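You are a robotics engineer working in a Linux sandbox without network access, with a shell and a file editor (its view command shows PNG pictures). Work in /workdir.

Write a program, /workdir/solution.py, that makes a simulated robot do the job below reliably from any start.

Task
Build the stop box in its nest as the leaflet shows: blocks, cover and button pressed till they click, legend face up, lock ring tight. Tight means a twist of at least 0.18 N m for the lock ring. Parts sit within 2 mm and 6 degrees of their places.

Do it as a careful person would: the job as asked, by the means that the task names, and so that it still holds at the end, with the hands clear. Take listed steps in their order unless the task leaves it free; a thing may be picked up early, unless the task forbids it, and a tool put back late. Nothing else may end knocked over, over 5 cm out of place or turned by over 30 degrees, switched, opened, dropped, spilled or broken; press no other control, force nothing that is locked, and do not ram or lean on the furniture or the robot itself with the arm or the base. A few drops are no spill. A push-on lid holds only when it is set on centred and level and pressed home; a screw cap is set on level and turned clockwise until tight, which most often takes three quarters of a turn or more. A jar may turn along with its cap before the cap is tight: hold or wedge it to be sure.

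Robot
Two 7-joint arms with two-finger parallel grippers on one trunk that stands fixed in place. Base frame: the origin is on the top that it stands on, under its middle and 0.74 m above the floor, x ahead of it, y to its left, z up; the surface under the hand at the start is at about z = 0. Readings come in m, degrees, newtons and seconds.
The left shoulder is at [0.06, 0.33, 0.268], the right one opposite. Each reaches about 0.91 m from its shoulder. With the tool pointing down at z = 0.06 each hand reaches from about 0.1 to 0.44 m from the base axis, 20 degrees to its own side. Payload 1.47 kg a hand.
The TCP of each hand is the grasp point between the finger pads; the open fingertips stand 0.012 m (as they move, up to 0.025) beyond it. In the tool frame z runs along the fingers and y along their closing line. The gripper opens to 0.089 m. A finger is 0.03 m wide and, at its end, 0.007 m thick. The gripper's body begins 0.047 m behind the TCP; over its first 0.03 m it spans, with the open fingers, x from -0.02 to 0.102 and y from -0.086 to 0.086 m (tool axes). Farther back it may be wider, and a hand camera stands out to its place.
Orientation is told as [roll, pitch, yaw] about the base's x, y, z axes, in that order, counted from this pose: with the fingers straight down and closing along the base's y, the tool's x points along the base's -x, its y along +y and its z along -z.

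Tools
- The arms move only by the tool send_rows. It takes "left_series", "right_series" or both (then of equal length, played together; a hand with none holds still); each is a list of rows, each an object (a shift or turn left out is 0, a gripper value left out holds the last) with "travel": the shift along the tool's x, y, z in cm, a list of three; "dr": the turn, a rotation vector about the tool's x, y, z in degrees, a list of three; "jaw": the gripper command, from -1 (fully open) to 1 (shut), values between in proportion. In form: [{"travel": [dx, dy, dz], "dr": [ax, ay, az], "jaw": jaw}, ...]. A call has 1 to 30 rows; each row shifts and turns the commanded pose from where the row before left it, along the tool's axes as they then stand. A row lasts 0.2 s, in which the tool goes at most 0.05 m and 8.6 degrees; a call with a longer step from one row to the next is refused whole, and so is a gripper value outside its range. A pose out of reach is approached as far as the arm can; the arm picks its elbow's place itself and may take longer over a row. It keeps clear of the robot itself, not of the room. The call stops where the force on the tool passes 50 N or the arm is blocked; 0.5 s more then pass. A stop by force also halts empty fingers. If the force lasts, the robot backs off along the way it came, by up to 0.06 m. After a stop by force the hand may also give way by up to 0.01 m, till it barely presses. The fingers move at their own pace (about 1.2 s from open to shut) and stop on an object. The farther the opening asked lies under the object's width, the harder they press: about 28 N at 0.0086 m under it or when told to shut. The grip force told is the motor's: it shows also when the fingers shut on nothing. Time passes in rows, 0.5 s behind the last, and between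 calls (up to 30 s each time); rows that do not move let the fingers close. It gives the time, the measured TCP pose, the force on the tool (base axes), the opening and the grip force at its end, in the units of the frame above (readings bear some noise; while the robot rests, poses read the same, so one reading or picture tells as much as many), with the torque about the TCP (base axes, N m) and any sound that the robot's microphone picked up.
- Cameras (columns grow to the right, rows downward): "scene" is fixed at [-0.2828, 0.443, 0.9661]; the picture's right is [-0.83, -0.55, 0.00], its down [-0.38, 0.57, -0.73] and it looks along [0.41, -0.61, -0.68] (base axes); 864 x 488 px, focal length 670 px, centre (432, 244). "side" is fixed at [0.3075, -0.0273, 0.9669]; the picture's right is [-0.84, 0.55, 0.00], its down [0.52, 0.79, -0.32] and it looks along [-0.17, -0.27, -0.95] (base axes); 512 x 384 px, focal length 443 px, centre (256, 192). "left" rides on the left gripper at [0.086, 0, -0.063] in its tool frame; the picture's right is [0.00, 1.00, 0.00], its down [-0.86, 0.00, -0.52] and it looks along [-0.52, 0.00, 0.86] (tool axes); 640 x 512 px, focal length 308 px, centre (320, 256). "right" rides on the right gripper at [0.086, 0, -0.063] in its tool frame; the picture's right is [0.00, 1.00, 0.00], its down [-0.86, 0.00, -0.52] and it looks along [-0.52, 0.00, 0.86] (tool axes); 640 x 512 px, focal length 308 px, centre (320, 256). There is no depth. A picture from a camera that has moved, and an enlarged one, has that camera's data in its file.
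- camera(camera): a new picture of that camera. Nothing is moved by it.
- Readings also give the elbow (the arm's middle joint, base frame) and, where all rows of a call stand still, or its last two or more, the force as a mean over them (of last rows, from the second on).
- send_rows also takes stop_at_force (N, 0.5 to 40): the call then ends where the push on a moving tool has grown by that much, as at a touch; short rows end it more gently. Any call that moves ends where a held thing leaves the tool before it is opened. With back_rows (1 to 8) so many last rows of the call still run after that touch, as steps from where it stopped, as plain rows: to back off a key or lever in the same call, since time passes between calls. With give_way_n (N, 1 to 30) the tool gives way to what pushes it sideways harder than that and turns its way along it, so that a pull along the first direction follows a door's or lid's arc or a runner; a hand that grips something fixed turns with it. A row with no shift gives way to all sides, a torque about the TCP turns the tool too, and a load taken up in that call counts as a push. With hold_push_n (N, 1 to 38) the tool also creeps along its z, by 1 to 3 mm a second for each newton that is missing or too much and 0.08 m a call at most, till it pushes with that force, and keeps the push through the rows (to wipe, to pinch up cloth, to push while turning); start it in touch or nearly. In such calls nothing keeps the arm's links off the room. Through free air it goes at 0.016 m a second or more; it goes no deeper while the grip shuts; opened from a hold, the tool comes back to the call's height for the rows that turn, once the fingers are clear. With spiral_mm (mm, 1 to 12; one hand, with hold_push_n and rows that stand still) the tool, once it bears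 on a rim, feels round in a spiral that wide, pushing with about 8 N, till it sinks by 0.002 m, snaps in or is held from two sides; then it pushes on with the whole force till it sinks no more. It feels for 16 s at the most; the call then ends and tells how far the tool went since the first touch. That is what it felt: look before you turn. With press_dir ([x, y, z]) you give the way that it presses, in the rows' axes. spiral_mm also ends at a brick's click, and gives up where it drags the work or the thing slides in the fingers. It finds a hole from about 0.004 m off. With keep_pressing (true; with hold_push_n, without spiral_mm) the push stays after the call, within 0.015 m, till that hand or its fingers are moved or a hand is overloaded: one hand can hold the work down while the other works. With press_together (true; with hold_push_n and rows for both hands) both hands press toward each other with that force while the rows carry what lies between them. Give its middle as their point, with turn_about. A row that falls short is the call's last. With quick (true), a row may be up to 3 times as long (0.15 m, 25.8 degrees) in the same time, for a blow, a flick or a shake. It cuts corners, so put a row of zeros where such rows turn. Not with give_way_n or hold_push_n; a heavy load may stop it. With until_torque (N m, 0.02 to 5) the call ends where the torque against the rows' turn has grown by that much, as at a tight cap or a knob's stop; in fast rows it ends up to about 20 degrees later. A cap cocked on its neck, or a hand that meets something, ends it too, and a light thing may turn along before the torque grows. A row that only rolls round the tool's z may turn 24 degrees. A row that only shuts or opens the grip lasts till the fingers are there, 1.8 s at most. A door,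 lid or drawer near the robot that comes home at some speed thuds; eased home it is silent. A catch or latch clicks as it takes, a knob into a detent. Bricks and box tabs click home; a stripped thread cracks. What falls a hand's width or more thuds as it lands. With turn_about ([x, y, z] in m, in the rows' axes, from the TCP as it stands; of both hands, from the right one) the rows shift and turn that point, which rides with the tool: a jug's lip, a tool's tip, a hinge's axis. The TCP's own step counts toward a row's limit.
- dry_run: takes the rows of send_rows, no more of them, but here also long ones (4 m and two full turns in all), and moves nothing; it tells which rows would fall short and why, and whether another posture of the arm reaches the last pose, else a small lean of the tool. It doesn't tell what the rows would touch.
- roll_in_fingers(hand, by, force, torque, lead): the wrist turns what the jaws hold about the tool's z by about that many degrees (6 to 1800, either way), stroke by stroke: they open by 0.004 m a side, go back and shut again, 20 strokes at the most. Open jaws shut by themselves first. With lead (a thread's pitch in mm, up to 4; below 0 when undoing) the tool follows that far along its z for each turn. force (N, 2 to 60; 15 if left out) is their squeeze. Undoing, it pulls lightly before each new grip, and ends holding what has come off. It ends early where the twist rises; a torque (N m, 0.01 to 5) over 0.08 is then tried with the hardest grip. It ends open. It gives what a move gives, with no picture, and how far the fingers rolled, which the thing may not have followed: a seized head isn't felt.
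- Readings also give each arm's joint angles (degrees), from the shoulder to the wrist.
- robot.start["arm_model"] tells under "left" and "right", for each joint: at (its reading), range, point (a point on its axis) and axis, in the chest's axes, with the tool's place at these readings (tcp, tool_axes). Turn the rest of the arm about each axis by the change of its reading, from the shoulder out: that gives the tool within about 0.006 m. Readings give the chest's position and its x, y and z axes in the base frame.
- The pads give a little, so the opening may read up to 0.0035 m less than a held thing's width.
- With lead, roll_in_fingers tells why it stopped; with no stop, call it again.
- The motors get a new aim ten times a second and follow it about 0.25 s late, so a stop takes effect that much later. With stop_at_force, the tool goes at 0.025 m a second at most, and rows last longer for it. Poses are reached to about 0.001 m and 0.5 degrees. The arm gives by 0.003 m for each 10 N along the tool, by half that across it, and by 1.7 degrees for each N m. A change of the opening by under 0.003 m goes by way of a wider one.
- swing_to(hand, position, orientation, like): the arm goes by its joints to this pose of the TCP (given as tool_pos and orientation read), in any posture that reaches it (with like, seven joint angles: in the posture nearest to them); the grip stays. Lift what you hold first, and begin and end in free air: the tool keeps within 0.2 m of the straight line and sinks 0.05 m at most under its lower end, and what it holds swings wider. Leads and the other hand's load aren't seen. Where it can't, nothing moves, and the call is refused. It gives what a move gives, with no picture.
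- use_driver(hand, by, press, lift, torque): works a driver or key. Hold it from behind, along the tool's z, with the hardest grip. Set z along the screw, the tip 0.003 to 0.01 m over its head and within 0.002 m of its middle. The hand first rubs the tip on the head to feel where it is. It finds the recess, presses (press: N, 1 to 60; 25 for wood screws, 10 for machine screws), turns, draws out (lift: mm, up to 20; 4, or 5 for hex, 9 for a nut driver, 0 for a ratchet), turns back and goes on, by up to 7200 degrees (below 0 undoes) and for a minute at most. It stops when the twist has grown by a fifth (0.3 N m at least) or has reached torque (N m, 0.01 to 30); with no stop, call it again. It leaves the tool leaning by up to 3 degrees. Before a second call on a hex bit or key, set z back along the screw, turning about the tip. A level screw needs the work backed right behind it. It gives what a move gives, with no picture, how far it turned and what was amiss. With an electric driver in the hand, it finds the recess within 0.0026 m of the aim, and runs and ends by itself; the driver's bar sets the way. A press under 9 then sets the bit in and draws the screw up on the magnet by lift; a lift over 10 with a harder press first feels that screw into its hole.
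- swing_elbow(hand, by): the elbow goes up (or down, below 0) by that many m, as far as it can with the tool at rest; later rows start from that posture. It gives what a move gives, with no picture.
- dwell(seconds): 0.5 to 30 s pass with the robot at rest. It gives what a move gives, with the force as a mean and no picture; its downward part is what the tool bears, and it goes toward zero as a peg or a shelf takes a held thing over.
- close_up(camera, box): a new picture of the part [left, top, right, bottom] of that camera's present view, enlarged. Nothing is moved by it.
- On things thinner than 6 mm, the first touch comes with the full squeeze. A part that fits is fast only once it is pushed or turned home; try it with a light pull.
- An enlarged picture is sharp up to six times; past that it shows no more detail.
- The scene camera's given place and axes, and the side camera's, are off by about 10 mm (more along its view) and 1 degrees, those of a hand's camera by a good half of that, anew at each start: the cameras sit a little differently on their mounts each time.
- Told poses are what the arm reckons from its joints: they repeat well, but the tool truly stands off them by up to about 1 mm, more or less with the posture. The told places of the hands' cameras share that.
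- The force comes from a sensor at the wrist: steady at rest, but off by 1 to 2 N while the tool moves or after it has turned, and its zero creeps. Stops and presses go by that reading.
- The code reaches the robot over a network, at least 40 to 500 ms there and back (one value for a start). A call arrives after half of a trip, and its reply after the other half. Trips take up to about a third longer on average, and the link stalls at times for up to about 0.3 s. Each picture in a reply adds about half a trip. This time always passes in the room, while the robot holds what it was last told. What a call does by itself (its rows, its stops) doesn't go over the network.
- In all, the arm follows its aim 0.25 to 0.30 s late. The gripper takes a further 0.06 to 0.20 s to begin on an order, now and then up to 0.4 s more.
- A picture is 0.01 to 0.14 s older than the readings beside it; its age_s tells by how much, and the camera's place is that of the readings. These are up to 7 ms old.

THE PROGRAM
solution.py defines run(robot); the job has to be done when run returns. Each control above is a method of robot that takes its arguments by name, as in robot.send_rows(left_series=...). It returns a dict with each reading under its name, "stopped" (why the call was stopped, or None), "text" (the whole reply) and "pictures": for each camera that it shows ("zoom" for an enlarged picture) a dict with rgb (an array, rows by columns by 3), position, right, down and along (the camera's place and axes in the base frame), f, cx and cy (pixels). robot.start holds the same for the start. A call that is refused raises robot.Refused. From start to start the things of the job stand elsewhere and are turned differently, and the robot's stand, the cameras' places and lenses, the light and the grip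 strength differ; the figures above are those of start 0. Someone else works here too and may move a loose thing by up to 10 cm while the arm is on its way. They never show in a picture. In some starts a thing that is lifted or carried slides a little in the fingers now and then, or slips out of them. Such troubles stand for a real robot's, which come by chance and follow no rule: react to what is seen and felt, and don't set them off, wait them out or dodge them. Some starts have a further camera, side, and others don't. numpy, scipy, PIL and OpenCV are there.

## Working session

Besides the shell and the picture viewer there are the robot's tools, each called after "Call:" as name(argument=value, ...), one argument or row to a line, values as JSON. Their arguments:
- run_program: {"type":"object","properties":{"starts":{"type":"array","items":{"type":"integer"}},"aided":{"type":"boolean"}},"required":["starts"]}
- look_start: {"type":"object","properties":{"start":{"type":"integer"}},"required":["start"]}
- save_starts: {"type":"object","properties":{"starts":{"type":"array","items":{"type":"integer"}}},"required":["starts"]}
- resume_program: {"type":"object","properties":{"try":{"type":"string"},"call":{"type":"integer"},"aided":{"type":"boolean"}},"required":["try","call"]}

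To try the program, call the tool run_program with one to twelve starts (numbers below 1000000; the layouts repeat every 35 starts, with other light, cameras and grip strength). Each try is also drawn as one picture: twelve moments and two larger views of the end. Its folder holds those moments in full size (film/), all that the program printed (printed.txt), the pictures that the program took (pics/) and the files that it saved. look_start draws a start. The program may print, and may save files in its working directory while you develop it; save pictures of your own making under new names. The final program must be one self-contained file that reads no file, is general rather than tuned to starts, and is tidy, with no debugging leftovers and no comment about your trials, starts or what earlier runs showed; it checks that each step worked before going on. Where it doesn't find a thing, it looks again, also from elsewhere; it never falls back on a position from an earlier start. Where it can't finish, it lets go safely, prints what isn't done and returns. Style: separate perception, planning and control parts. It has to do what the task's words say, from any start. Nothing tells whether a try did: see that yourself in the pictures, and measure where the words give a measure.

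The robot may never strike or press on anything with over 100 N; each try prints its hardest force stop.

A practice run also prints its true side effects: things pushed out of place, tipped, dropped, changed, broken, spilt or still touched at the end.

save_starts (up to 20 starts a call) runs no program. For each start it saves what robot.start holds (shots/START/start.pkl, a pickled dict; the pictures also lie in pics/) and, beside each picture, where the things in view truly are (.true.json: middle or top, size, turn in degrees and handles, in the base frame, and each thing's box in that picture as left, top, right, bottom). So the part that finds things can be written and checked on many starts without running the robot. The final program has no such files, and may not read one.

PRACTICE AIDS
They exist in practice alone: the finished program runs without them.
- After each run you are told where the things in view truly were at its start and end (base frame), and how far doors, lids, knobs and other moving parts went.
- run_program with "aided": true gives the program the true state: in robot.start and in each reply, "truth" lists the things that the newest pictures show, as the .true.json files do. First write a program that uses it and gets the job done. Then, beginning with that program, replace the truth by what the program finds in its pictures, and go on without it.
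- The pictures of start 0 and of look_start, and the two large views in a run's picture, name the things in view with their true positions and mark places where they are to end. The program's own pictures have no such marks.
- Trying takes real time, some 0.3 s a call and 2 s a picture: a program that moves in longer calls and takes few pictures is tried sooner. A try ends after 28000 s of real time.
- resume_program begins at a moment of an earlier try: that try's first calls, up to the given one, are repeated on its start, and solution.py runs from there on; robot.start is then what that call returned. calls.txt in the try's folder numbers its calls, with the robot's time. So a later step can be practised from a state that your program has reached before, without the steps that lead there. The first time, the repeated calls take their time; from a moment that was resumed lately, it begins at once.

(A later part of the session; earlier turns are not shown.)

```bash
cd /workdir; cat src/70_job.py src/37_locate.py
```

```text
# ======================================================================================
# Control: the steps of the leaflet
# ======================================================================================

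def round_about(radius, count):
    """Offsets to try one after another: the middle, then a ring round it."""
    angles = np.linspace(-np.pi, np.pi, count, endpoint=False)
    return [(0, 0), *zip(radius * np.cos(angles), radius * np.sin(angles))]


@dataclass
class Seat:
    """Where a part goes, in the frame of the box, and how it is brought there."""
    kind: Kind
    pose: np.ndarray
    side: float  # toward which the hand's camera is to stand; None if the part may not be turned for that
    clear: float  # the height over the seat from which the part is aimed
    short_by: float  # a part that stops higher than this over the seat has caught on an edge
    opening: float  # the gap of the fingers as they let go
    lowest: float = -2  # the height over the seat down to which the hand feels for it
    seems_farther: float = 0  # how much farther from the camera than it is the held part looks, by its rounded edges
    follow_up: object = None  # what is done to the part once the fingers have let go


class Assembly:
    """Fits the parts one by one."""
    POCKETS = -16.2, 0, 16.2
    PITCH = 1.5  # of the ring's thread
    TIGHT = 0.25  # N m

    def __init__(self, hands, nest):
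        self.hands, self.arm = hands, hands.arms["right"]
        self.nest = nest
        self.outward = self.arm.chain.bearing(nest) - heading(nest)
        self.landmarks = [Thing(KINDS["rim"], nest), Thing(KINDS["slot"], nest)]
        self.clicks_due = 0
        self.presses = []

    def steps(self):
        """What fits each of the parts, in their order."""
        return [partial(self.fit_block, pocket=pocket) for pocket in self.POCKETS] + [
            self.fit_gland, self.fit_cover, self.fit_legend, self.fit_ring, self.fit_button]

    def place(self, seat):
        """Brings a part onto its seat, wherever it lies or falls on the way; returns it as it sits."""
        planner, seated = self.hands.planner, Thing(seat.kind, self.nest @ seat.pose)
        planner.tried.clear()
        for _ in range(24):
            try:
                if self.try_placing(seat, seated):
                    planner.fixed.append(seated)
                    return seated
            except Mishap as mishap:
                print(f"Trying again: {mishap}.")
                note("MISHAP", mishap)  #D
        raise Unfinished(f"the {seat.kind.name} could not be fitted")

    def try_placing(self, seat, seated):
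        """Tells whether the part has got onto its seat; it may first have to be set down and taken anew."""
        hands = self.hands
        if hands.load:
            hands.put_aside()
        self.press_till_clicked()
        thing = hands.find(seated)
        if is_at(thing, seated.pose, seat.short_by):
            hands.planner.loose.remove(thing)
            if not seat.follow_up:
                return True
        elif hands.pick_up(thing, seated.pose if seat.side is None else None):
            self.set_in(seat)
        else:
            return False
        if seat.follow_up:
            seat.follow_up()
        if not self.sees(seated):
            hands.astray.append(seated)
            raise Mishap(f"the {seat.kind.name} is not seen on its seat")
        return True

    def set_in(self, seat):
        """Puts the carried part on its seat and lets go."""
        hands, load, pose = self.hands, self.hands.load, seat.pose
        if seat.side is not None:
            pose = min(seat.kind.alike(pose), key=lambda pose: abs(wrap(heading(load.tool_for(pose)) - seat.side)))
        if not hands.travel(shift(z=seat.clear + 15) @ load.tool_for(self.nest @ pose)):
            raise Mishap("the hand did not get over the box")
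        if not any(self.insert(seat, pose, round_about(*ring)) for ring in ((0.75, 2), (0.9, 4), (1.4, 6), (2, 6))):
            raise Mishap(f"the {seat.kind.name} did not go in")
        hands.release(seat.opening)
        hands.rise(min(seat.clear + 10, 50))

    def sees(self, thing):
        view = self.arm.look(thing.middle, 50)
        log_truth(self.hands, thing.kind, thing.pose)  #D
        return sits_there(view, thing, self.hands.planner.fixed)

    def aim_at(self, seat, pose):
        """Holds the part over a pose in the box, and finds from two pictures where the tool has to go."""
        hands, arm, load = self.hands, self.arm, self.hands.load
        hands.move(shift(z=seat.clear) @ load.tool_for(self.nest @ pose), step=5, stop_at_force=4)
        below = arm.look(moved(self.nest, (0, 0, 40)), 56)
        view = arm.look(moved(arm.pose @ load.held, load.kind.solid.middle), max(load.kind.solid.radius + 8, 36))
        held = measure_in_hand(view, load.kind, load.held)
        if held is None:
            load.upright = False
        else:
            load.held = held
        if held is None or load.askew:
            raise Mishap(f"the {load.kind.name} does not sit in the fingers as it should")
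        parts = [thing for thing in hands.planner.fixed if thing.kind.grips] + [Thing(load.kind, below.tool @ held)]
        box = measure_box(below, self.nest, self.landmarks, parts)
        log_aim(hands, view, held, box)  #D
        return load.tool_for(box @ pose) @ shift(x=-seat.seems_farther)

    def insert(self, seat, pose, offsets):
        """Lowers the part; where it catches on an edge, it is tried a little beside. Tells whether it went in."""
        hands, arm, tool = self.hands, self.arm, self.aim_at(seat, pose)
        clicks, weight = self.clicks(), arm.weigh()
        for offset in offsets:
            goal = shift(z=seat.lowest) @ tool @ shift(*offset)
            hands.move(at_height(goal, arm.aim[2, 3]))
            hands.move(goal, step=2, stop_at_force=3)
            note("insert", np.array(offset), "short by %.1f" % (arm.pose[2, 3] - tool[2, 3]))  #D
            if arm.pose[2, 3] < tool[2, 3] + seat.short_by:
                return True
            arm.weigh()
            if self.clicks() > clicks:
                return True
            hands.rise(3)
            if hands.lifts_box(weight):
                hands.move(goal, step=1, stop_at_force=8)
                note("ENGAGED", "short by %.1f" % (arm.pose[2, 3] - tool[2, 3]))  #D
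                return True
            if self.clicks() < clicks:
                break
        hands.move(shift(z=seat.clear) @ tool, step=15)
        if self.clicks() < clicks:
            raise Mishap("an earlier part has sprung out")
        return False

    def clicks(self):
        """How many parts have been heard to click home and have stayed there."""
        return self.arm.sounds.count("snap") - self.arm.sounds.count("pop")

    def all_clicked(self):
        return self.clicks() >= self.clicks_due

    def click_home(self, tips, gap):
        """Presses on the last part till it has clicked, and on earlier ones if one of them has sprung out."""
        self.clicks_due += 1
        self.presses.append((tips, gap))
        self.press_till_clicked()

    def press_till_clicked(self):
        """Presses lightly, at one spot after another, till every part that has been fitted has clicked."""
        for spot in round_about(1, 4):
            for tips, gap in reversed(self.presses):
                if not self.all_clicked():
                    self.press(shift(*spot) @ tips, gap, (2, 3, 4, 6, 8), lambda _: self.all_clicked())
        if not self.all_clicked():
            raise Unfinished("a part does not click home")

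    def press(self, tips, gap, forces, done, proud=6):
        """Presses with the fingertips on a part that stands at most so proud, ever harder, letting go in between.

        Each press tells how far below the given place the fingertips got. It ends once done accepts that depth, and
        returns the last one.
        """
        hands, arm, touch = self.hands, self.arm, self.nest @ tips @ shift(z=-fingertip(gap) - 1)
        above = shift(z=proud) @ touch
        if distance(arm.aim, above) > 70 or angle_between(arm.aim, above) > 15:
            if not hands.travel(shift(z=20) @ above, gap):
                raise Unfinished("the hand did not get over the box")
        elif arm.aim[2, 3] < above[2, 3]:
            hands.rise(above[2, 3] - arm.aim[2, 3])
        arm.set_gap(gap)
        arm.follow(at_height(above, arm.aim[2, 3]), above, step=10)
        for force in forces:
            arm.follow(shift(z=-12) @ touch, step=1, stop_at_force=force)
            depth = touch[2, 3] - arm.pose[2, 3]
            note("press", force, "at %.1f" % -depth)  #D
            hands.rise(5)
            if done(depth):
                break
            arm.follow(at_height(touch, arm.aim[2, 3]))
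        hands.rise(19 + proud)
        return depth

    def fit_block(self, kind, pocket):
        self.landmarks.append(self.place(Seat(kind, shift(pocket, 0, 10), side=0, clear=48, short_by=3.5, opening=44)))
        self.click_home(hand_at(pocket + 7, 0, 51, 0), 14)

    def fit_gland(self, kind):
        self.place(Seat(kind, shift(32.5, 0, 14.5), side=None, clear=52, short_by=17.5, opening=34, lowest=13,
                        seems_farther=0.4, follow_up=self.push_gland))

    def push_gland(self):
        """Pushes the gland down its slot with the shut fingers."""
        side = 180 * round(heading(inverse(self.nest) @ self.arm.aim) / 180)
        self.press(hand_at(41.5, 0, 35.2, side), 0, (5, 10, 16), lambda depth: depth > -1.6, proud=20)

    def fit_cover(self, kind):
        cover = self.place(Seat(kind, shift(z=29), side=self.outward, clear=45, short_by=3.5, opening=84,
                                seems_farther=0.7))
        self.landmarks, self.presses = [cover], []
        self.click_home(hand_at(0, 0, 62, self.outward + wrap(45 - self.outward, 90)), 62)

    def fit_legend(self, kind):
        self.place(Seat(kind, shift(z=62), side=None, clear=34, short_by=6, opening=70, seems_farther=0.25))

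    def fit_ring(self, kind):
        ring = self.place(Seat(kind, shift(z=74), side=self.outward, clear=24, short_by=1.5, opening=44, lowest=-4,
                               follow_up=partial(self.try_thread, kind)))
        self.square_legend()
        self.screw_ring()
        ring.pose = at_height(ring.pose, 65)
        if not self.sees(ring):
            raise Unfinished("the lock ring is not down on the legend")
        self.press_till_clicked()

    def try_thread(self, kind):
        """Presses lightly on the ring. Its thread catches one way up only, so one that sinks is turned over."""
        if self.press(hand_at(0, 0, 84, self.outward), 25, [2], lambda _: True) > 5:
            self.hands.take_for_flipped(Thing(kind, self.nest @ shift(z=65), exact=True))
            raise Mishap("the thread of the ring did not catch")

    def over_box(self, height, wrist, gap):
        """Brings the hand over the middle of the box, with the wrist joint at about that angle."""
        tool = hand_at(*self.nest[:2, 3], height, self.arm.chain.bearing(self.nest) - wrist)
        if not self.hands.travel(tool, gap):
            raise Unfinished("the hand did not get over the box")

    def reach_round(self, width, tips, wrist):
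        """Brings the open fingers round a part on the cover, with their tips at that height once they grip it."""
        self.over_box(tips + fingertip(width) + 25, wrist, width + 11)
        if not self.arm.follow(shift(z=-25) @ self.arm.aim, step=5, stop_at_force=5):
            raise Unfinished("the fingers did not get round a part on the cover")

    def square_legend(self):
        """Turns the legend back if it is askew; it is loose until the ring is tight."""
        arm, things = self.arm, self.hands.planner.fixed
        legend = next(thing for thing in things if thing.kind.lettered)
        for wrist in (0, 50, -50, 100):
            self.over_box(145, wrist, 69)
            askew = lettering_turn(arm.look(legend.middle, 42), legend, things)
            if askew is not None:
                if abs(askew) < 3:
                    return
                self.reach_round(58, 63, -askew / 2)
                arm.set_gap(54)
                arm.roll(askew, abs(askew) / np.ceil(abs(askew) / 8))
                arm.set_gap(69)

    def screw_ring(self):
        """Runs the ring down its thread in light strokes, and tightens it once it resists."""
        arm, turned, resistance = self.arm, 0, 0.09
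        self.reach_round(33, 77, -108)
        while turned < 3600:
            start = arm.aim
            arm.set_gap(29)
            free = arm.roll(216, 24, sink=0.1, until_torque=resistance)
            turned += (heading(start) - heading(arm.aim) + 20) % 360 - 20
            height = max(77 - turned * self.PITCH / 360, 68.5)
            arm.set_gap(44)
            if free and turned < 2600:
                arm.roll(-216, 24)
                arm.follow(at_height(start, height + fingertip(33)))
                continue
            self.reach_round(33, height, 0)
            if self.tighten():
                self.hands.rise(50)
                return
            turned, resistance = turned + 60, min(resistance + 0.04, 0.2)
            self.reach_round(33, height, -108)
        raise Unfinished("the lock ring did not get tight")

    def tighten(self):
        """Turns the ring slowly with the hardest grip; tells whether the twist rose enough."""
        arm = self.arm
        slack = arm.twist
        arm.set_gap(0)
        arm.roll(45, 1.5, until_torque=0.18)
        for _ in range(14):
            if arm.twist - slack > self.TIGHT:
                break
            arm.roll(1.5, 1.5)
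        twist = arm.twist
        arm.set_gap(44)
        note("tighten", slack, twist, arm.twist)  #D
        return twist - (slack + arm.twist) / 2 > 0.21

    def fit_button(self, kind):
        button = self.place(Seat(kind, shift(z=79), side=self.outward, clear=25, short_by=6, opening=52, lowest=3,
                                 seems_farther=0.8))
        self.click_home(hand_at(0, 0, 107, self.outward), 0)
        self.arm.set_gap(FULL_GAP)
        if not self.sees(button):
            raise Unfinished("the button is not down on its seat")


def run(robot):
    hands = Hands(robot)
    left_to_do = ["red block", "green block", "red block", "gland", "cover", "legend", "ring", "button"]
    try:
        hands.start()
        assembly = Assembly(hands, hands.survey([KINDS[name] for name in left_to_do]))
        for fit in assembly.steps():
            note("STEP", left_to_do[0])  #D
            fit(KINDS[left_to_do[0]])
            del left_to_do[0]
    except Exception as trouble:
        note(traceback.format_exc() if not isinstance(trouble, Unfinished) else trouble)  #D
        print(f"Stopped: {trouble}. Not done: {', '.join(left_to_do)}.")
    finally:
        hands.withdraw()
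# ======================================================================================
# Perception: parts that have fallen or been moved, and may lie any way up
# ======================================================================================

def evidence(view, kind, known):
    """The pixels of a kind's colour: those of no known thing, the others, and how the rest speaks against it."""
    coloured, (covered, taken) = view.colours == kind.colours[0], np.zeros((2, *view.colours.shape), bool)
    for thing in known:
        if view.inside(view.project(thing.middle), -200):
            shape = grown(view.silhouette(thing.kind.solid, thing.pose), 2.5 * view.scale(thing.middle))
            covered |= shape
            if thing.kind.colours[:1] == kind.colours[:1]:
                taken |= shape
    own = coloured & ~taken
    if GREY in kind.colours:
        own |= (view.colours == GREY) & ~covered & grown(ndimage.binary_opening(own), 5 * view.focal / view.pose[2, 3])
    unsure = covered | np.isin(view.colours, (*kind.colours, SHADE, DARK))
    return own, coloured & taken, np.where(own | coloured | (view.colours == HIDDEN), 0, np.where(unsure, 0.4, 1))


def strays(views, kind, known):
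    """Points at which two or more views show a patch of a kind's colour, each with how plainly they do."""
    masks, radius = [evidence(view, kind, known)[0] for view in views], kind.solid.radius
    fills = [ndimage.uniform_filter(mask * np.float32(1), int(1.5 * radius * view.focal / view.pose[2, 3]))
             for view, mask in zip(views, masks)]
    for view, mask in zip(views, masks):
        _, _, boxes, middles = cv2.connectedComponentsWithStats(closed(mask, 2).view(np.uint8))
        for (_, _, width, height, area), pixel in zip(boxes[1:], middles[1:]):
            points = np.array([view.on_level(pixel, level) for level in range(3, 110, 4)])
            across = 2 * radius * view.scale(points[0])
            if 0.25 < max(width, height) / across < 2 and area > max(0.025 * across ** 2, 15):
                agreed = sum((sample(fill, other.project(points)[None])[0] * other.inside(other.project(points))
                              for other, fill in zip(views, fills) if other is not view), np.zeros(len(points)))
                if agreed.max() > 0.06:
                    yield agreed.max() * min(area / across ** 2, 0.25), points[agreed.argmax()]


class Cutout:
    """A small copy of the evidence that a view gives round a point."""
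    RADIUS, SIZE = 22, 80

    def __init__(self, view, kind, point, known):
        self.view, self.kind = view, kind
        self.zoom = self.RADIUS / (view.scale(point) * kind.solid.radius)
        self.corner = view.project(point) * self.zoom - self.SIZE / 2
        window = np.c_[self.zoom * np.eye(2), -self.corner]
        self.own, self.taken, self.against = (
            cv2.warpAffine(ndimage.uniform_filter(layer.astype(np.float32), 3), window, (self.SIZE, self.SIZE))
            for layer in evidence(view, kind, known))
        grid, middle = np.mgrid[:self.SIZE, :self.SIZE][::-1].T.swapaxes(0, 1), np.full(2, self.SIZE / 2)
        for _ in range(6):
            near = self.own * (np.linalg.norm(grid - middle, axis=2) < 1.2 * self.RADIUS)
            middle = (np.tensordot(near, grid) + middle) / (near.sum() + 1)
        self.own, self.middle = near, (middle + self.corner) / self.zoom

    def overlap(self, pose):
        shape = self.view.silhouette(self.kind.solid, pose, self.corner, self.own.shape, self.zoom)
        taken = self.taken[shape].sum()
        return (self.own[shape].sum() + 0.45 * taken) / (self.own.sum() + taken + self.against[shape].sum() + 20)


def crossing(cutouts, near):
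    """The point nearest to the lines of sight through the middles of the patches."""
    weights, target = 0.01 * np.eye(3), 0.01 * np.asarray(near)
    for cutout in cutouts:
        eye = cutout.view.pose[:3, 3]
        ray = cutout.view.on_level(cutout.middle, 0) - eye
        across = np.eye(3) - np.outer(ray, ray) / (ray @ ray)
        weights, target = weights + across, target + across @ eye
    return np.linalg.solve(weights, target)


def attitudes(kind):
    """Turns that bring a shape into every attitude, about 16 degrees apart."""
    for index in range(80 if kind.period else 160):
        leant = turn(z=137.5 * index) @ turn(y=np.degrees(np.arccos(1 - (index + 0.5) / 80)))
        yield from (leant @ turn(z=spin) for spin in range(0, kind.period or 1, 15))


def outline_poses(views, kind, point, known):
    """The few poses whose silhouettes agree best with the views, and a function that rates a pose by that."""
    for _ in range(2):
        cutouts = [Cutout(view, kind, point, known) for view in views]
        point = crossing(cutouts, point)
    centre = shift(*kind.solid.cloud[len(kind.solid.corners):].mean(0))

    def rate(pose):
        return np.mean([cutout.overlap(pose) for cutout in cutouts])

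    def climb(pose):
        best = rate(pose)
        for step in (3, 1.5, 0.7):
            for move in np.tile(np.vstack([np.eye(6), -np.eye(6)]) * step * (1, 1, 1, 3, 3, 3), (3, 1)):
                nearby = pose @ centre @ motion(move) @ inverse(centre)
                score = rate(nearby)
                best, pose = (score, nearby) if score > best else (best, pose)
        return pose

    starts, poses = [], [shift(*point) @ turned @ inverse(centre) for turned in attitudes(kind)]
    for pose in sorted(poses, key=rate, reverse=True):
        if len(starts) < 8 and not any(kind.turn_between(pose, other) < 25 for other in starts):
            starts.append(pose)
    return sorted(map(climb, starts), key=rate, reverse=True)[:3], rate


def fit_in_views(views, kind, pose, screens, free):
    """Fits a thing to the edges of several views, free in all directions or only on the table."""
    middle = moved(pose, kind.solid.middle)
    frame = pose @ shift(*kind.solid.middle) if free else shift(*middle)
    spread = (2, 2, 2, 6, 6, 6 if kind.period else FIXED) if free else table_spread(kind, pose)

    def place(values):
        return frame @ motion(values) @ inverse(frame) @ pose

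    sights = [Sight(view, kind.solid, lambda values, back=inverse(view.pose): back @ place(values), kind.channels,
                    screens, slack=0.3) for view in views]
    values, shares = fit_edges(sights, spread, (2.5, 2, 1.5, 1, 0.7))
    return np.mean(shares), place(values)


def laid_flat(kind, pose):
    """The nearest pose that lies on the table with one of its axes straight up."""
    axis = pose[:3, np.abs(pose[2, :3]).argmax()]
    righting = np.eye(4)
    righting[:3, :3] = Rotation.align_vectors([UP], [axis * np.sign(axis[2])])[0].as_matrix()
    middle = moved(pose, kind.solid.middle)
    pose = shift(*middle) @ righting @ shift(*-middle) @ pose
    return stood(pose) if lean(pose) < 1 else shift(z=-moved(pose, kind.solid.corners)[:, 2].min()) @ pose


def perches(seat):
    """Poses of a part that has dropped onto its seat, or hangs level or askew on what stands there."""
    askew = [turn(x=x, y=y) for x, y in ((18, 0), (-18, 0), (0, 18), (0, -18))]
    return [seat, shift(z=7) @ seat, shift(z=14) @ seat] + [shift(z=10) @ seat @ turned for turned in askew]


def darkness(view, width):
    """How much each pixel looks like part of a dark mark that many pixels wide; with no width, like black plastic."""
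    if not width:
        return np.select([view.colours == colour for colour in (DARK, GREY, SHADE)], [1, 0.7, 0.4]).astype(np.float32)
    depth = ndimage.black_tophat(np.log(view.smooth.max(2) + 8), int(1.5 * width) + 3)
    return np.minimum(ndimage.maximum_filter(depth, 4) / 0.4, 1)


def marks_seen(views, kind, poses):
    """For each pose, how dark the views are where its marks would show; 0 if they would be hidden."""
    points, normals, width = kind.marks
    totals = np.zeros(len(poses))
    for view in views:
        dark = darkness(view, width * view.scale(poses[0][:3, 3]))
        for index, pose in enumerate(poses):
            eye = moved(inverse(pose), view.pose[:3, 3])
            sight = (eye - points) / np.linalg.norm(eye - points, axis=1, keepdims=True)
            seen = ((sight * normals).sum(1) > 0.2) & ~kind.solid.crossed(points, eye)[0]
            totals[index] += np.mean(seen * (sample(dark, view.project(moved(pose, points))[None])[0] - 0.4))
    return totals / len(views)


def read_marks(views, kind, pose):
    """How plainly the views show a part's marks, and its pose with any lettering turned as they show it."""
    turned = [pose @ turn(z=angle) for angle in range(360 if kind.lettered else 1)]
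    seen = marks_seen(views, kind, turned)
    best = ndimage.gaussian_filter1d(seen, 3, mode="wrap").argmax()
    note("   marks %.2f lean %.0f" % (seen.max(), lean(pose)))  #D
    return seen.max(), turned[best]


def hangs_free(thing, known):
    """Whether a thing would touch neither the table nor a known thing."""
    gaps = cKDTree(np.vstack([other.cloud for other in known])).query(thing.cloud)[0]
    return min(thing.cloud[:, 2].min(), gaps.min()) > 6


def locate(views, kind, point, known, guesses):
    """How well several close views show a part at about a point, from 0 to 2, and that part.

    guesses are poses that it may have; a part without marks is taken to be the same way up as in the first.
    """
    if len(views) < 2:
        return 0, None
    point = max(strays(views, kind, known), default=(0, point),
                key=lambda stray: stray[0] / (20 + apart(stray[1], point)))[1]
    poses, rate = outline_poses(views, kind, point, known)
    hiding = [(thing.kind.solid, thing.pose) for thing in known]

    def fitted(pose, free=True):
        share, pose = fit_in_views(views, kind, pose, hiding, free)
        sunk = max(-1.5 - moved(pose, kind.solid.corners)[:, 2].min(), 0)
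        twin = any(other.kind is kind and other.contains(moved(pose, kind.solid.middle)) for other in known)
        note("   option share %.2f iou %.2f sunk %.1f lean %.0f" % (share, rate(pose), sunk, lean(pose)))  #D
        return share + rate(pose) - 0.05 * sunk - twin, pose

    def with_marks(score, pose):
        if not kind.marks:
            return pose[:3, 2] @ guesses[0][:3, 2], pose
        seen, pose = read_marks(views, kind, pose)
        return score + 1.2 * seen, pose

    def best_fit(starts, free):
        """The best fit from some starts, and its pose turned the way up that the marks tell."""
        best = max((fitted(pose, free) for pose in starts), key=SCORE)
        best = max(best, fitted(best[1], free), key=SCORE)
        flipped = fitted(best[1] @ kind.flip if free else laid_flat(kind, best[1] @ kind.flip), free)
        return max(best[0], flipped[0]), max(with_marks(*best), with_marks(*flipped), key=SCORE)[1]

    starts = [*(pose @ roll for pose in poses for roll in kind.rolls), *guesses]
    score, pose = best_fit(starts, free=True)
    flat_score, flat = best_fit([laid_flat(kind, start) for start in (pose, *starts[::3])], free=False)
    note("locate", kind.name, "%.2f flat %.2f" % (score, flat_score), moved(pose, kind.solid.middle), "lean %.1f %.1f" % (lean(pose), lean(flat)))  #D
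    if flat_score > score - (0.3 if kind.turn_between(flat, pose) < 20 else 0.05):
        return max(score, flat_score), Thing(kind, flat, exact=lean(flat) > 1)
    thing = Thing(kind, pose, exact=True)
    return score - 0.3 * hangs_free(thing, known), thing
```

```bash
cd /workdir; cat src/35_room.py src/30_find.py dev/log.py dev/devlib.py; cat dev/lg.sh; ls runs/070_start263 runs/070_start269
```

```text
class Room:
    """What stands on the table besides the job's things: the space that no picture has shown to be empty."""
    CELL, LEVEL, TALLEST, WALL = 8, 12, 300, 600

    def __init__(self, views, things):
        self.cells = np.moveaxis(np.mgrid[-160:800:self.CELL, -880:600:self.CELL], 0, -1).astype(float)
        self.heights = np.full(self.cells.shape[:2], self.TALLEST)
        for view in views:
            self.carve(view, self.clear_pixels(view, things))
        if views:
            beyond = (self.cells[..., 0] > 520) | (self.cells[..., 1] < -650)  # where no hand has been
            self.heights[beyond & (self.heights == self.TALLEST)] = self.WALL
        lowest = ndimage.minimum_filter(self.heights, 3)
        layers = [np.insert(self.cells[(lowest <= level) & (level <= self.heights)], 2, level, axis=1)
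                  for level in range(self.LEVEL, self.WALL + 1, self.LEVEL)]
        self.cloud = np.vstack([TRUNK.cloud, *layers])  # of its surface only
        self.core = ndimage.minimum_filter(self.heights, 7) * bool(views)

    def cell(self, points):
        index = np.round((points[..., :2] - self.cells[0, 0]) / self.CELL).astype(int)
        return tuple(np.clip(index, 0, np.subtract(self.heights.shape, 1)).T)

    def height_at(self, point):
        return self.heights[self.cell(point)]

    def buries(self, points):
        """Whether any of the points lies deep inside something that is higher than the parts."""
        return np.any(self.core[self.cell(points)] > np.maximum(points[..., 2], 100))

    def forget(self, thing):
        """Clears the bump that a part left in the map while it was not known."""
        if self.height_at(thing.middle) > 0:
            reach = thing.kind.solid.radius + 15
            self.cloud = self.cloud[np.linalg.norm((self.cloud - thing.middle) * (1, 1, 0.4), axis=1) > reach]

    @staticmethod
    def clear_pixels(view, things):
        """Where a view shows the table with its white tape, or a known thing with its shadow."""
        scale = view.focal / view.pose[2, 3]
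        clear = ~closed(view.colours != TABLE, 4)
        for thing in things:
            clear |= grown(view.silhouette(thing.kind.solid, thing.pose), 8 * scale)
        clear |= closed(clear, 18 * scale) & np.isin(view.colours, (WHITE, GREY, DARK))
        return closed(clear, 6 * scale) & (view.colours != HIDDEN)

    def carve(self, view, clear):
        for level in range(0, self.TALLEST, self.LEVEL):
            pixels = view.project(np.insert(self.cells, 2, level, axis=2)).round().astype(int)
            empty = view.inside(pixels) & (self.heights > level)
            empty[empty] = clear[pixels[empty][:, 1], pixels[empty][:, 0]]
            self.heights[empty] = level


# ======================================================================================
# Perception: finding things by their colour and outline
# ======================================================================================

LEAST_MATCH = 0.52


def overlap(view, kind, pose):
    """How well a thing's silhouette agrees with the patch of its colour, from 0 to 1; None if hidden."""
    middle = moved(pose, kind.solid.middle)
    scale, pixel = view.scale(middle), view.project(middle)
    if not view.inside(pixel):
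        return None
    half = int(1.5 * scale * kind.solid.radius) + 5
    corner = pixel.astype(int) - half
    colours = cv2.warpAffine(view.colours, np.c_[np.eye(2), -corner], (2 * half, 2 * half),
                             flags=cv2.INTER_NEAREST, borderValue=HIDDEN)
    shape = view.silhouette(kind.solid, pose, corner, colours.shape)
    seen, own = shape & (colours != HIDDEN), np.any([colours == colour for colour in kind.colours], axis=0)
    if seen.sum() < 0.7 * shape.sum():
        return None
    return (own & seen).sum() / (seen | own & grown(shape, 2 + 0.25 * half)).sum()


def match(views, kind, pose):
    """The mean overlap in the views that show the place. Of several views two must; one may disagree."""
    overlaps = sorted(share for share in (overlap(view, kind, pose) for view in views) if share is not None)
    overlaps = overlaps[len(overlaps) > 2:]
    return sum(overlaps) / max(len(overlaps), min(len(views), 2))


def patches(view, kind):
    """The middles of the patches of a kind's colour that have a fitting size and lie on the table."""
    _, patch, boxes, middles = cv2.connectedComponentsWithStats(np.isin(view.colours, kind.colours).view(np.uint8))
    for index in np.flatnonzero(boxes[1:, 4] > 25) + 1:
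        across = 2 * kind.solid.radius * view.scale(view.on_level(middles[index], 10))
        if 0.3 < boxes[index, 2:4].max() / across < 1.5:
            left, top, width, height = boxes[index, :4]
            window = np.s_[max(top - 8, 0):top + height + 8, max(left - 8, 0):left + width + 8]
            own = patch[window] == index
            if np.mean(np.isin(view.colours[window][grown(own, 7) & ~grown(own, 3)], (TABLE, SHADE))) > 0.3:
                yield middles[index]


def settle(views, kind, pose):
    """Turns and shifts a thing on the table to where it matches the views best."""
    def altered(x, y, angle):
        middle = moved(pose, kind.solid.middle)
        return shift(*middle + (x, y, 0)) @ turn(z=angle) @ shift(*-middle) @ pose

    period = kind.period_at(pose)
    best, pose = max(((match(views, kind, altered(0, 0, angle)), altered(0, 0, angle))
                      for angle in np.arange(0, period or 1, 15)), key=SCORE)
    for step in (4, 2, 1):
        steps = step * np.diag([1, 1, 3])[:3 if period else 2]
        for _ in range(6):
            score, nearby = max(((match(views, kind, altered(*move)), altered(*move)) for move in (*steps, *-steps)),
                                key=SCORE)
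            if score <= best:
                break
            best, pose = score, nearby
    return best, pose


def candidates(views, kind):
    """Each place where a thing of this kind may lie, with its match."""
    for support in kind.supports:
        tried, rest = [], shift(z=support)
        middle = moved(rest, kind.solid.middle)
        for view in views:
            for pixel in patches(view, kind):
                place = view.on_level(pixel, middle[2])
                pose = shift(*place - middle) @ rest
                if all(np.linalg.norm(place - other) > 12 for other in tried) and match(views, kind, pose) > 0.15:
                    tried.append(place)
                    score, pose = settle(views, kind, pose)
                    if score > LEAST_MATCH:
                        yield score, Thing(kind, pose)


def find_things(views, wanted, known=()):
    """The best matches for a list of kinds, each at a place of its own, away from the known things."""
    def together(first, second):
        return apart(first.middle, second.middle) < 22

    places = []
    for score, thing in sorted((pair for kind in dict.fromkeys(wanted) for pair in candidates(views, kind)),
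                               key=SCORE, reverse=True):
        if not any(together(thing, other) for other in known):
            place = next((place for place in places if any(together(thing, other) for _, other in place.values())), {})
            if not place:
                places.append(place)
            thing.score = score  #D
            place.setdefault(thing.kind, (score, thing))
    scores = np.array([[place.get(kind, [0])[0] for place in places] for kind in wanted])
    return [places[column][wanted[row]][1] for row, column in zip(*linear_sum_assignment(-scores ** 2))
            if scores[row, column]]




import pickle, time, traceback
np.set_printoptions(precision=2, suppress=True, linewidth=200)
LOG = open("log.txt", "w"); VIEWS = []; T0 = time.time()
def vec(T): return np.r_[T[:3, 3], heading(T)]
def note(*words): print(*words, file=LOG, flush=True)
def log_call(arm, control, arguments, reply):
    if control in ("camera", "close_up"): return
    extra = [l[:110] for l in reply["text"].split("\n") if l.startswith(("heard", "stopped"))]
    rows = arguments.get(arm.side + "_series", [])
    note("   ", reply["t"], arm.side[0], control[:5], len(rows), vec(arm.pose), "F", np.array(arm.reading("contact_force")), "tz", arm.twist,
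         "gap %.1f" % arm.gap, arm.reading("grip_force"), "J", np.round(arm.reading("joint angles")).astype(int)[[1, 2, 3, 6]], *extra)
def log_view(arm, picture, tool):
    note("view", len(VIEWS))
    VIEWS.append(dict(f=picture["f"], cx=picture["cx"], cy=picture["cy"], tool=tool, gap=arm.gap, side=arm.side, mount=arm.camera.mount,
                      tint=(arm.camera.table_tint, arm.camera.contrast), truth=arm.readings.get("truth")))
    pickle.dump(VIEWS, open("views.pkl", "wb"))
def log_things(hands):
    for t in hands.planner.loose: note("thing", t.kind.name, vec(t.pose), round(getattr(t, "score", 0), 2))
def log_truth(hands, kind, pose):
    key = {"red block": "red contact", "green block": "green contact", "cover": "box cover", "ring": "lock ring"}.get(kind.name, kind.name)
    c = moved(pose, kind.solid.middle); VIEWS[-1].setdefault("items", []).append((kind.name, pose)); pickle.dump(VIEWS, open("views.pkl", "wb"))
    ts = [t for t in hands.arm.readings.get("truth") or [] if key in t["name"]]
    if ts:
        t = min(ts, key=lambda t: np.linalg.norm(np.multiply(t["centre"], 1000) - c))
        note("truth", kind.name, "err", c - np.multiply(t["centre"], 1000), "yaw %.1f" % wrap(heading(pose) - t["yaw"], kind.period or 360), "tilt", t["tilt"], "lean %.1f" % lean(pose), t["foot_top_z"])
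_run = run
def run(robot):
    try: _run(robot)
    except Exception: note(traceback.format_exc()); raise
    finally: note("real time %.0f" % (time.time() - T0))
def log_aim(hands, view, held, box):
    kind = hands.load.kind; log_truth(hands, kind, view.tool @ held)
    truth = hands.arm.readings.get("truth") or []
    key = {"red block": "red contact", "green block": "green contact", "cover": "box cover", "ring": "lock ring"}.get(kind.name, kind.name)
    c = moved(view.tool @ held, kind.solid.middle); R = view.tool[:3, :3].T
    ts = [np.multiply(t["centre"], 1000) for t in truth if key in t["name"]]
    bs = [np.multiply(t["centre"], 1000) for t in truth if "box base" in t["name"]]
    if ts and bs:
        e = c - min(ts, key=lambda t: np.linalg.norm(t - c)); b = box[:3, 3] - bs[0]
        note("AIMERR", kind.name, "part", R @ e, "box", (R @ b)[:2], "rel", (R @ (b - e))[:2])
import glob
from common import *
np.set_printoptions(precision=2,suppress=True,linewidth=170)
for _f in sorted(glob.glob('/workdir/src/[0-9]*.py')): exec(compile(open(_f).read(),_f,'exec'))
def pic_tool(p):
    T=np.eye(4); u,_,vt=np.linalg.svd(np.column_stack([p['right'],p['down'],p['along']])); T[:3,:3]=u@vt; T[:3,3]=np.array(p['position'])*1000
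    return T@inverse(CAMERA_MOUNT)
def draw(v,items,flip=True):
    im=np.ascontiguousarray(v.rgb.copy())
    for solid,pose,*scr in items:
        e=v.edges(solid,pose,*scr)
        for u,o in zip(e.pixels,e.outline): cv2.circle(im,tuple(np.round(u*16).astype(int)),14,(255,0,255) if o else (0,255,255),-1,cv2.LINE_AA,4)
    return im[::-1,::-1] if flip else im
class Cam(Camera):
    def __init__(s,m=None): Camera.__init__(s); s.mount=CAMERA_MOUNT if m is None else m
def LV(run,name,cam):
    d=pickle.load(open(f'/workdir/runs/{run}/{name}.pkl','rb')); return View(d,d['tool'],d['gap'],cam)
def things(run): return pickle.load(open(f'/workdir/runs/{run}/things.pkl','rb'))
def vec(T): return np.r_[T[:3,3],turn_between(np.eye(4),T)]
import os
RUN={int(p.split('start')[-1]):os.path.basename(p) for p in sorted(glob.glob('/workdir/runs/02[1-4]_start*'))}
def has(run,n): return os.path.exists(f'/workdir/runs/{run}/{n}.pkl')
def tpose(t): return shift(t['centre'][0]*1000,t['centre'][1]*1000,0)@turn(z=t['yaw'])
BUNDLE=pickle.load(open('/workdir/dev/bundle.pkl','rb'))
def truecam(s):
    c=Cam(CAMERA_MOUNT@motion(BUNDLE[s][:6])); c.learn_colours([LV(RUN[s],n,c) for n in ('s2','s3','s5')]); return c
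def true_parts(s):
    out=[]
    for t in things(RUN[s]):
        n=t['name']
        for key,name,solid in (('red contact','red block',BLOCK),('green contact','green block',BLOCK),('gland','gland',GLAND),('box cover','cover',COVER),('legend','legend',LEGEND),('lock ring','ring',RING),('mushroom','button',BUTTON),('box base','nest',NEST)):
            if key in n:
                T=tpose(t)
                if name=='gland': T=T@shift(-12,0,0)
                if name=='legend': T[2,3]=16
                if name=='cover': T[2,3]=0
                if not any(o[0]==name and distance(o[2],T)<8 for o in out): out.append((name,solid,T))
    return out
PAL=np.array([(150,200,170),(255,0,0),(0,120,0),(255,220,0),(60,60,200),(255,255,255),(30,70,70),(150,100,60),(0,0,0),(120,0,120)],np.uint8)
def crop(v,pt,half=45,size=200,labels=True,items=()):
    c=v.project(np.array(pt,float)); o=c-half; k=size/(2*half)
    M=np.array([[k,0,-k*o[0]],[0,k,-k*o[1]]])
    im=cv2.warpAffine(v.rgb,M,(size,size),flags=cv2.INTER_CUBIC)
    for S,T in items:
        for u in v.edges(S,T).pixels: cv2.circle(im,tuple(np.round((u-o)*k*16).astype(int)),12,(255,0,255),-1,cv2.LINE_AA,4)
    if not labels: return im[::-1,::-1]
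    return np.vstack([im[::-1,::-1],cv2.warpAffine(PAL[v.colours],M,(size,size),flags=cv2.INTER_NEAREST)[::-1,::-1]])
def chains():
    d,_=load(0); chest=shift(*np.multiply(d['chest position'],1000)); chest[:3,:3]=np.transpose(d['chest axes'])
    return {side:Chain(d['arm_model'][side],chest) for side in ('right','left')}
def note(*a):
    if VERBOSE: print(*a)
VERBOSE=False
def run_views(run):
    """Views of a logged run, by index."""
    d=f'/workdir/runs/{run}'; V=pickle.load(open(d+'/views.pkl','rb'))
    files=[f for f in sorted(glob.glob(d+'/pics/*.png'),key=lambda f:int(os.path.basename(f).split('_')[0])) if not os.path.basename(f).startswith('000')]
    def get(i,mount=None):
        v=V[i]; cam=Cam(V[-1]['mount'] if mount is None and v['side']=='right' else mount)
        cam.table_tint,cam.contrast=next((x['tint'] for x in V[::-1] if x['side']==v['side']))
        w=View(dict(v,rgb=cv2.imread(files[i])[...,::-1].copy()),v['tool'],v['gap'],cam); w.info=v; return w
    return V,get
#!/bin/bash
# lg.sh run [pattern-from] [lines]: condensed log
f=/workdir/runs/$1/log.txt
grep -v "option\|  marks\|^thing\|^view\|^settle" $f | sed 's/stopped in row \([0-9]*\) ([a-z]* hand): \(.\{22\}\).*/STOP \2/; s/  */ /g; s/ r send_/ /; s/ tz [-0-9.]*//' | awk -v p="$2" -v n="${3:-60}" '($0 ~ p || on){on=1; if(c++<n) print}' | cut -c1-170
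runs/070_start263:
calls.txt
film
film.png
log.txt
pics
printed.txt
solution.py
views.pkl

runs/070_start269:
calls.txt
film
film.png
log.txt
pics
printed.txt
solution.py
views.pkl
```

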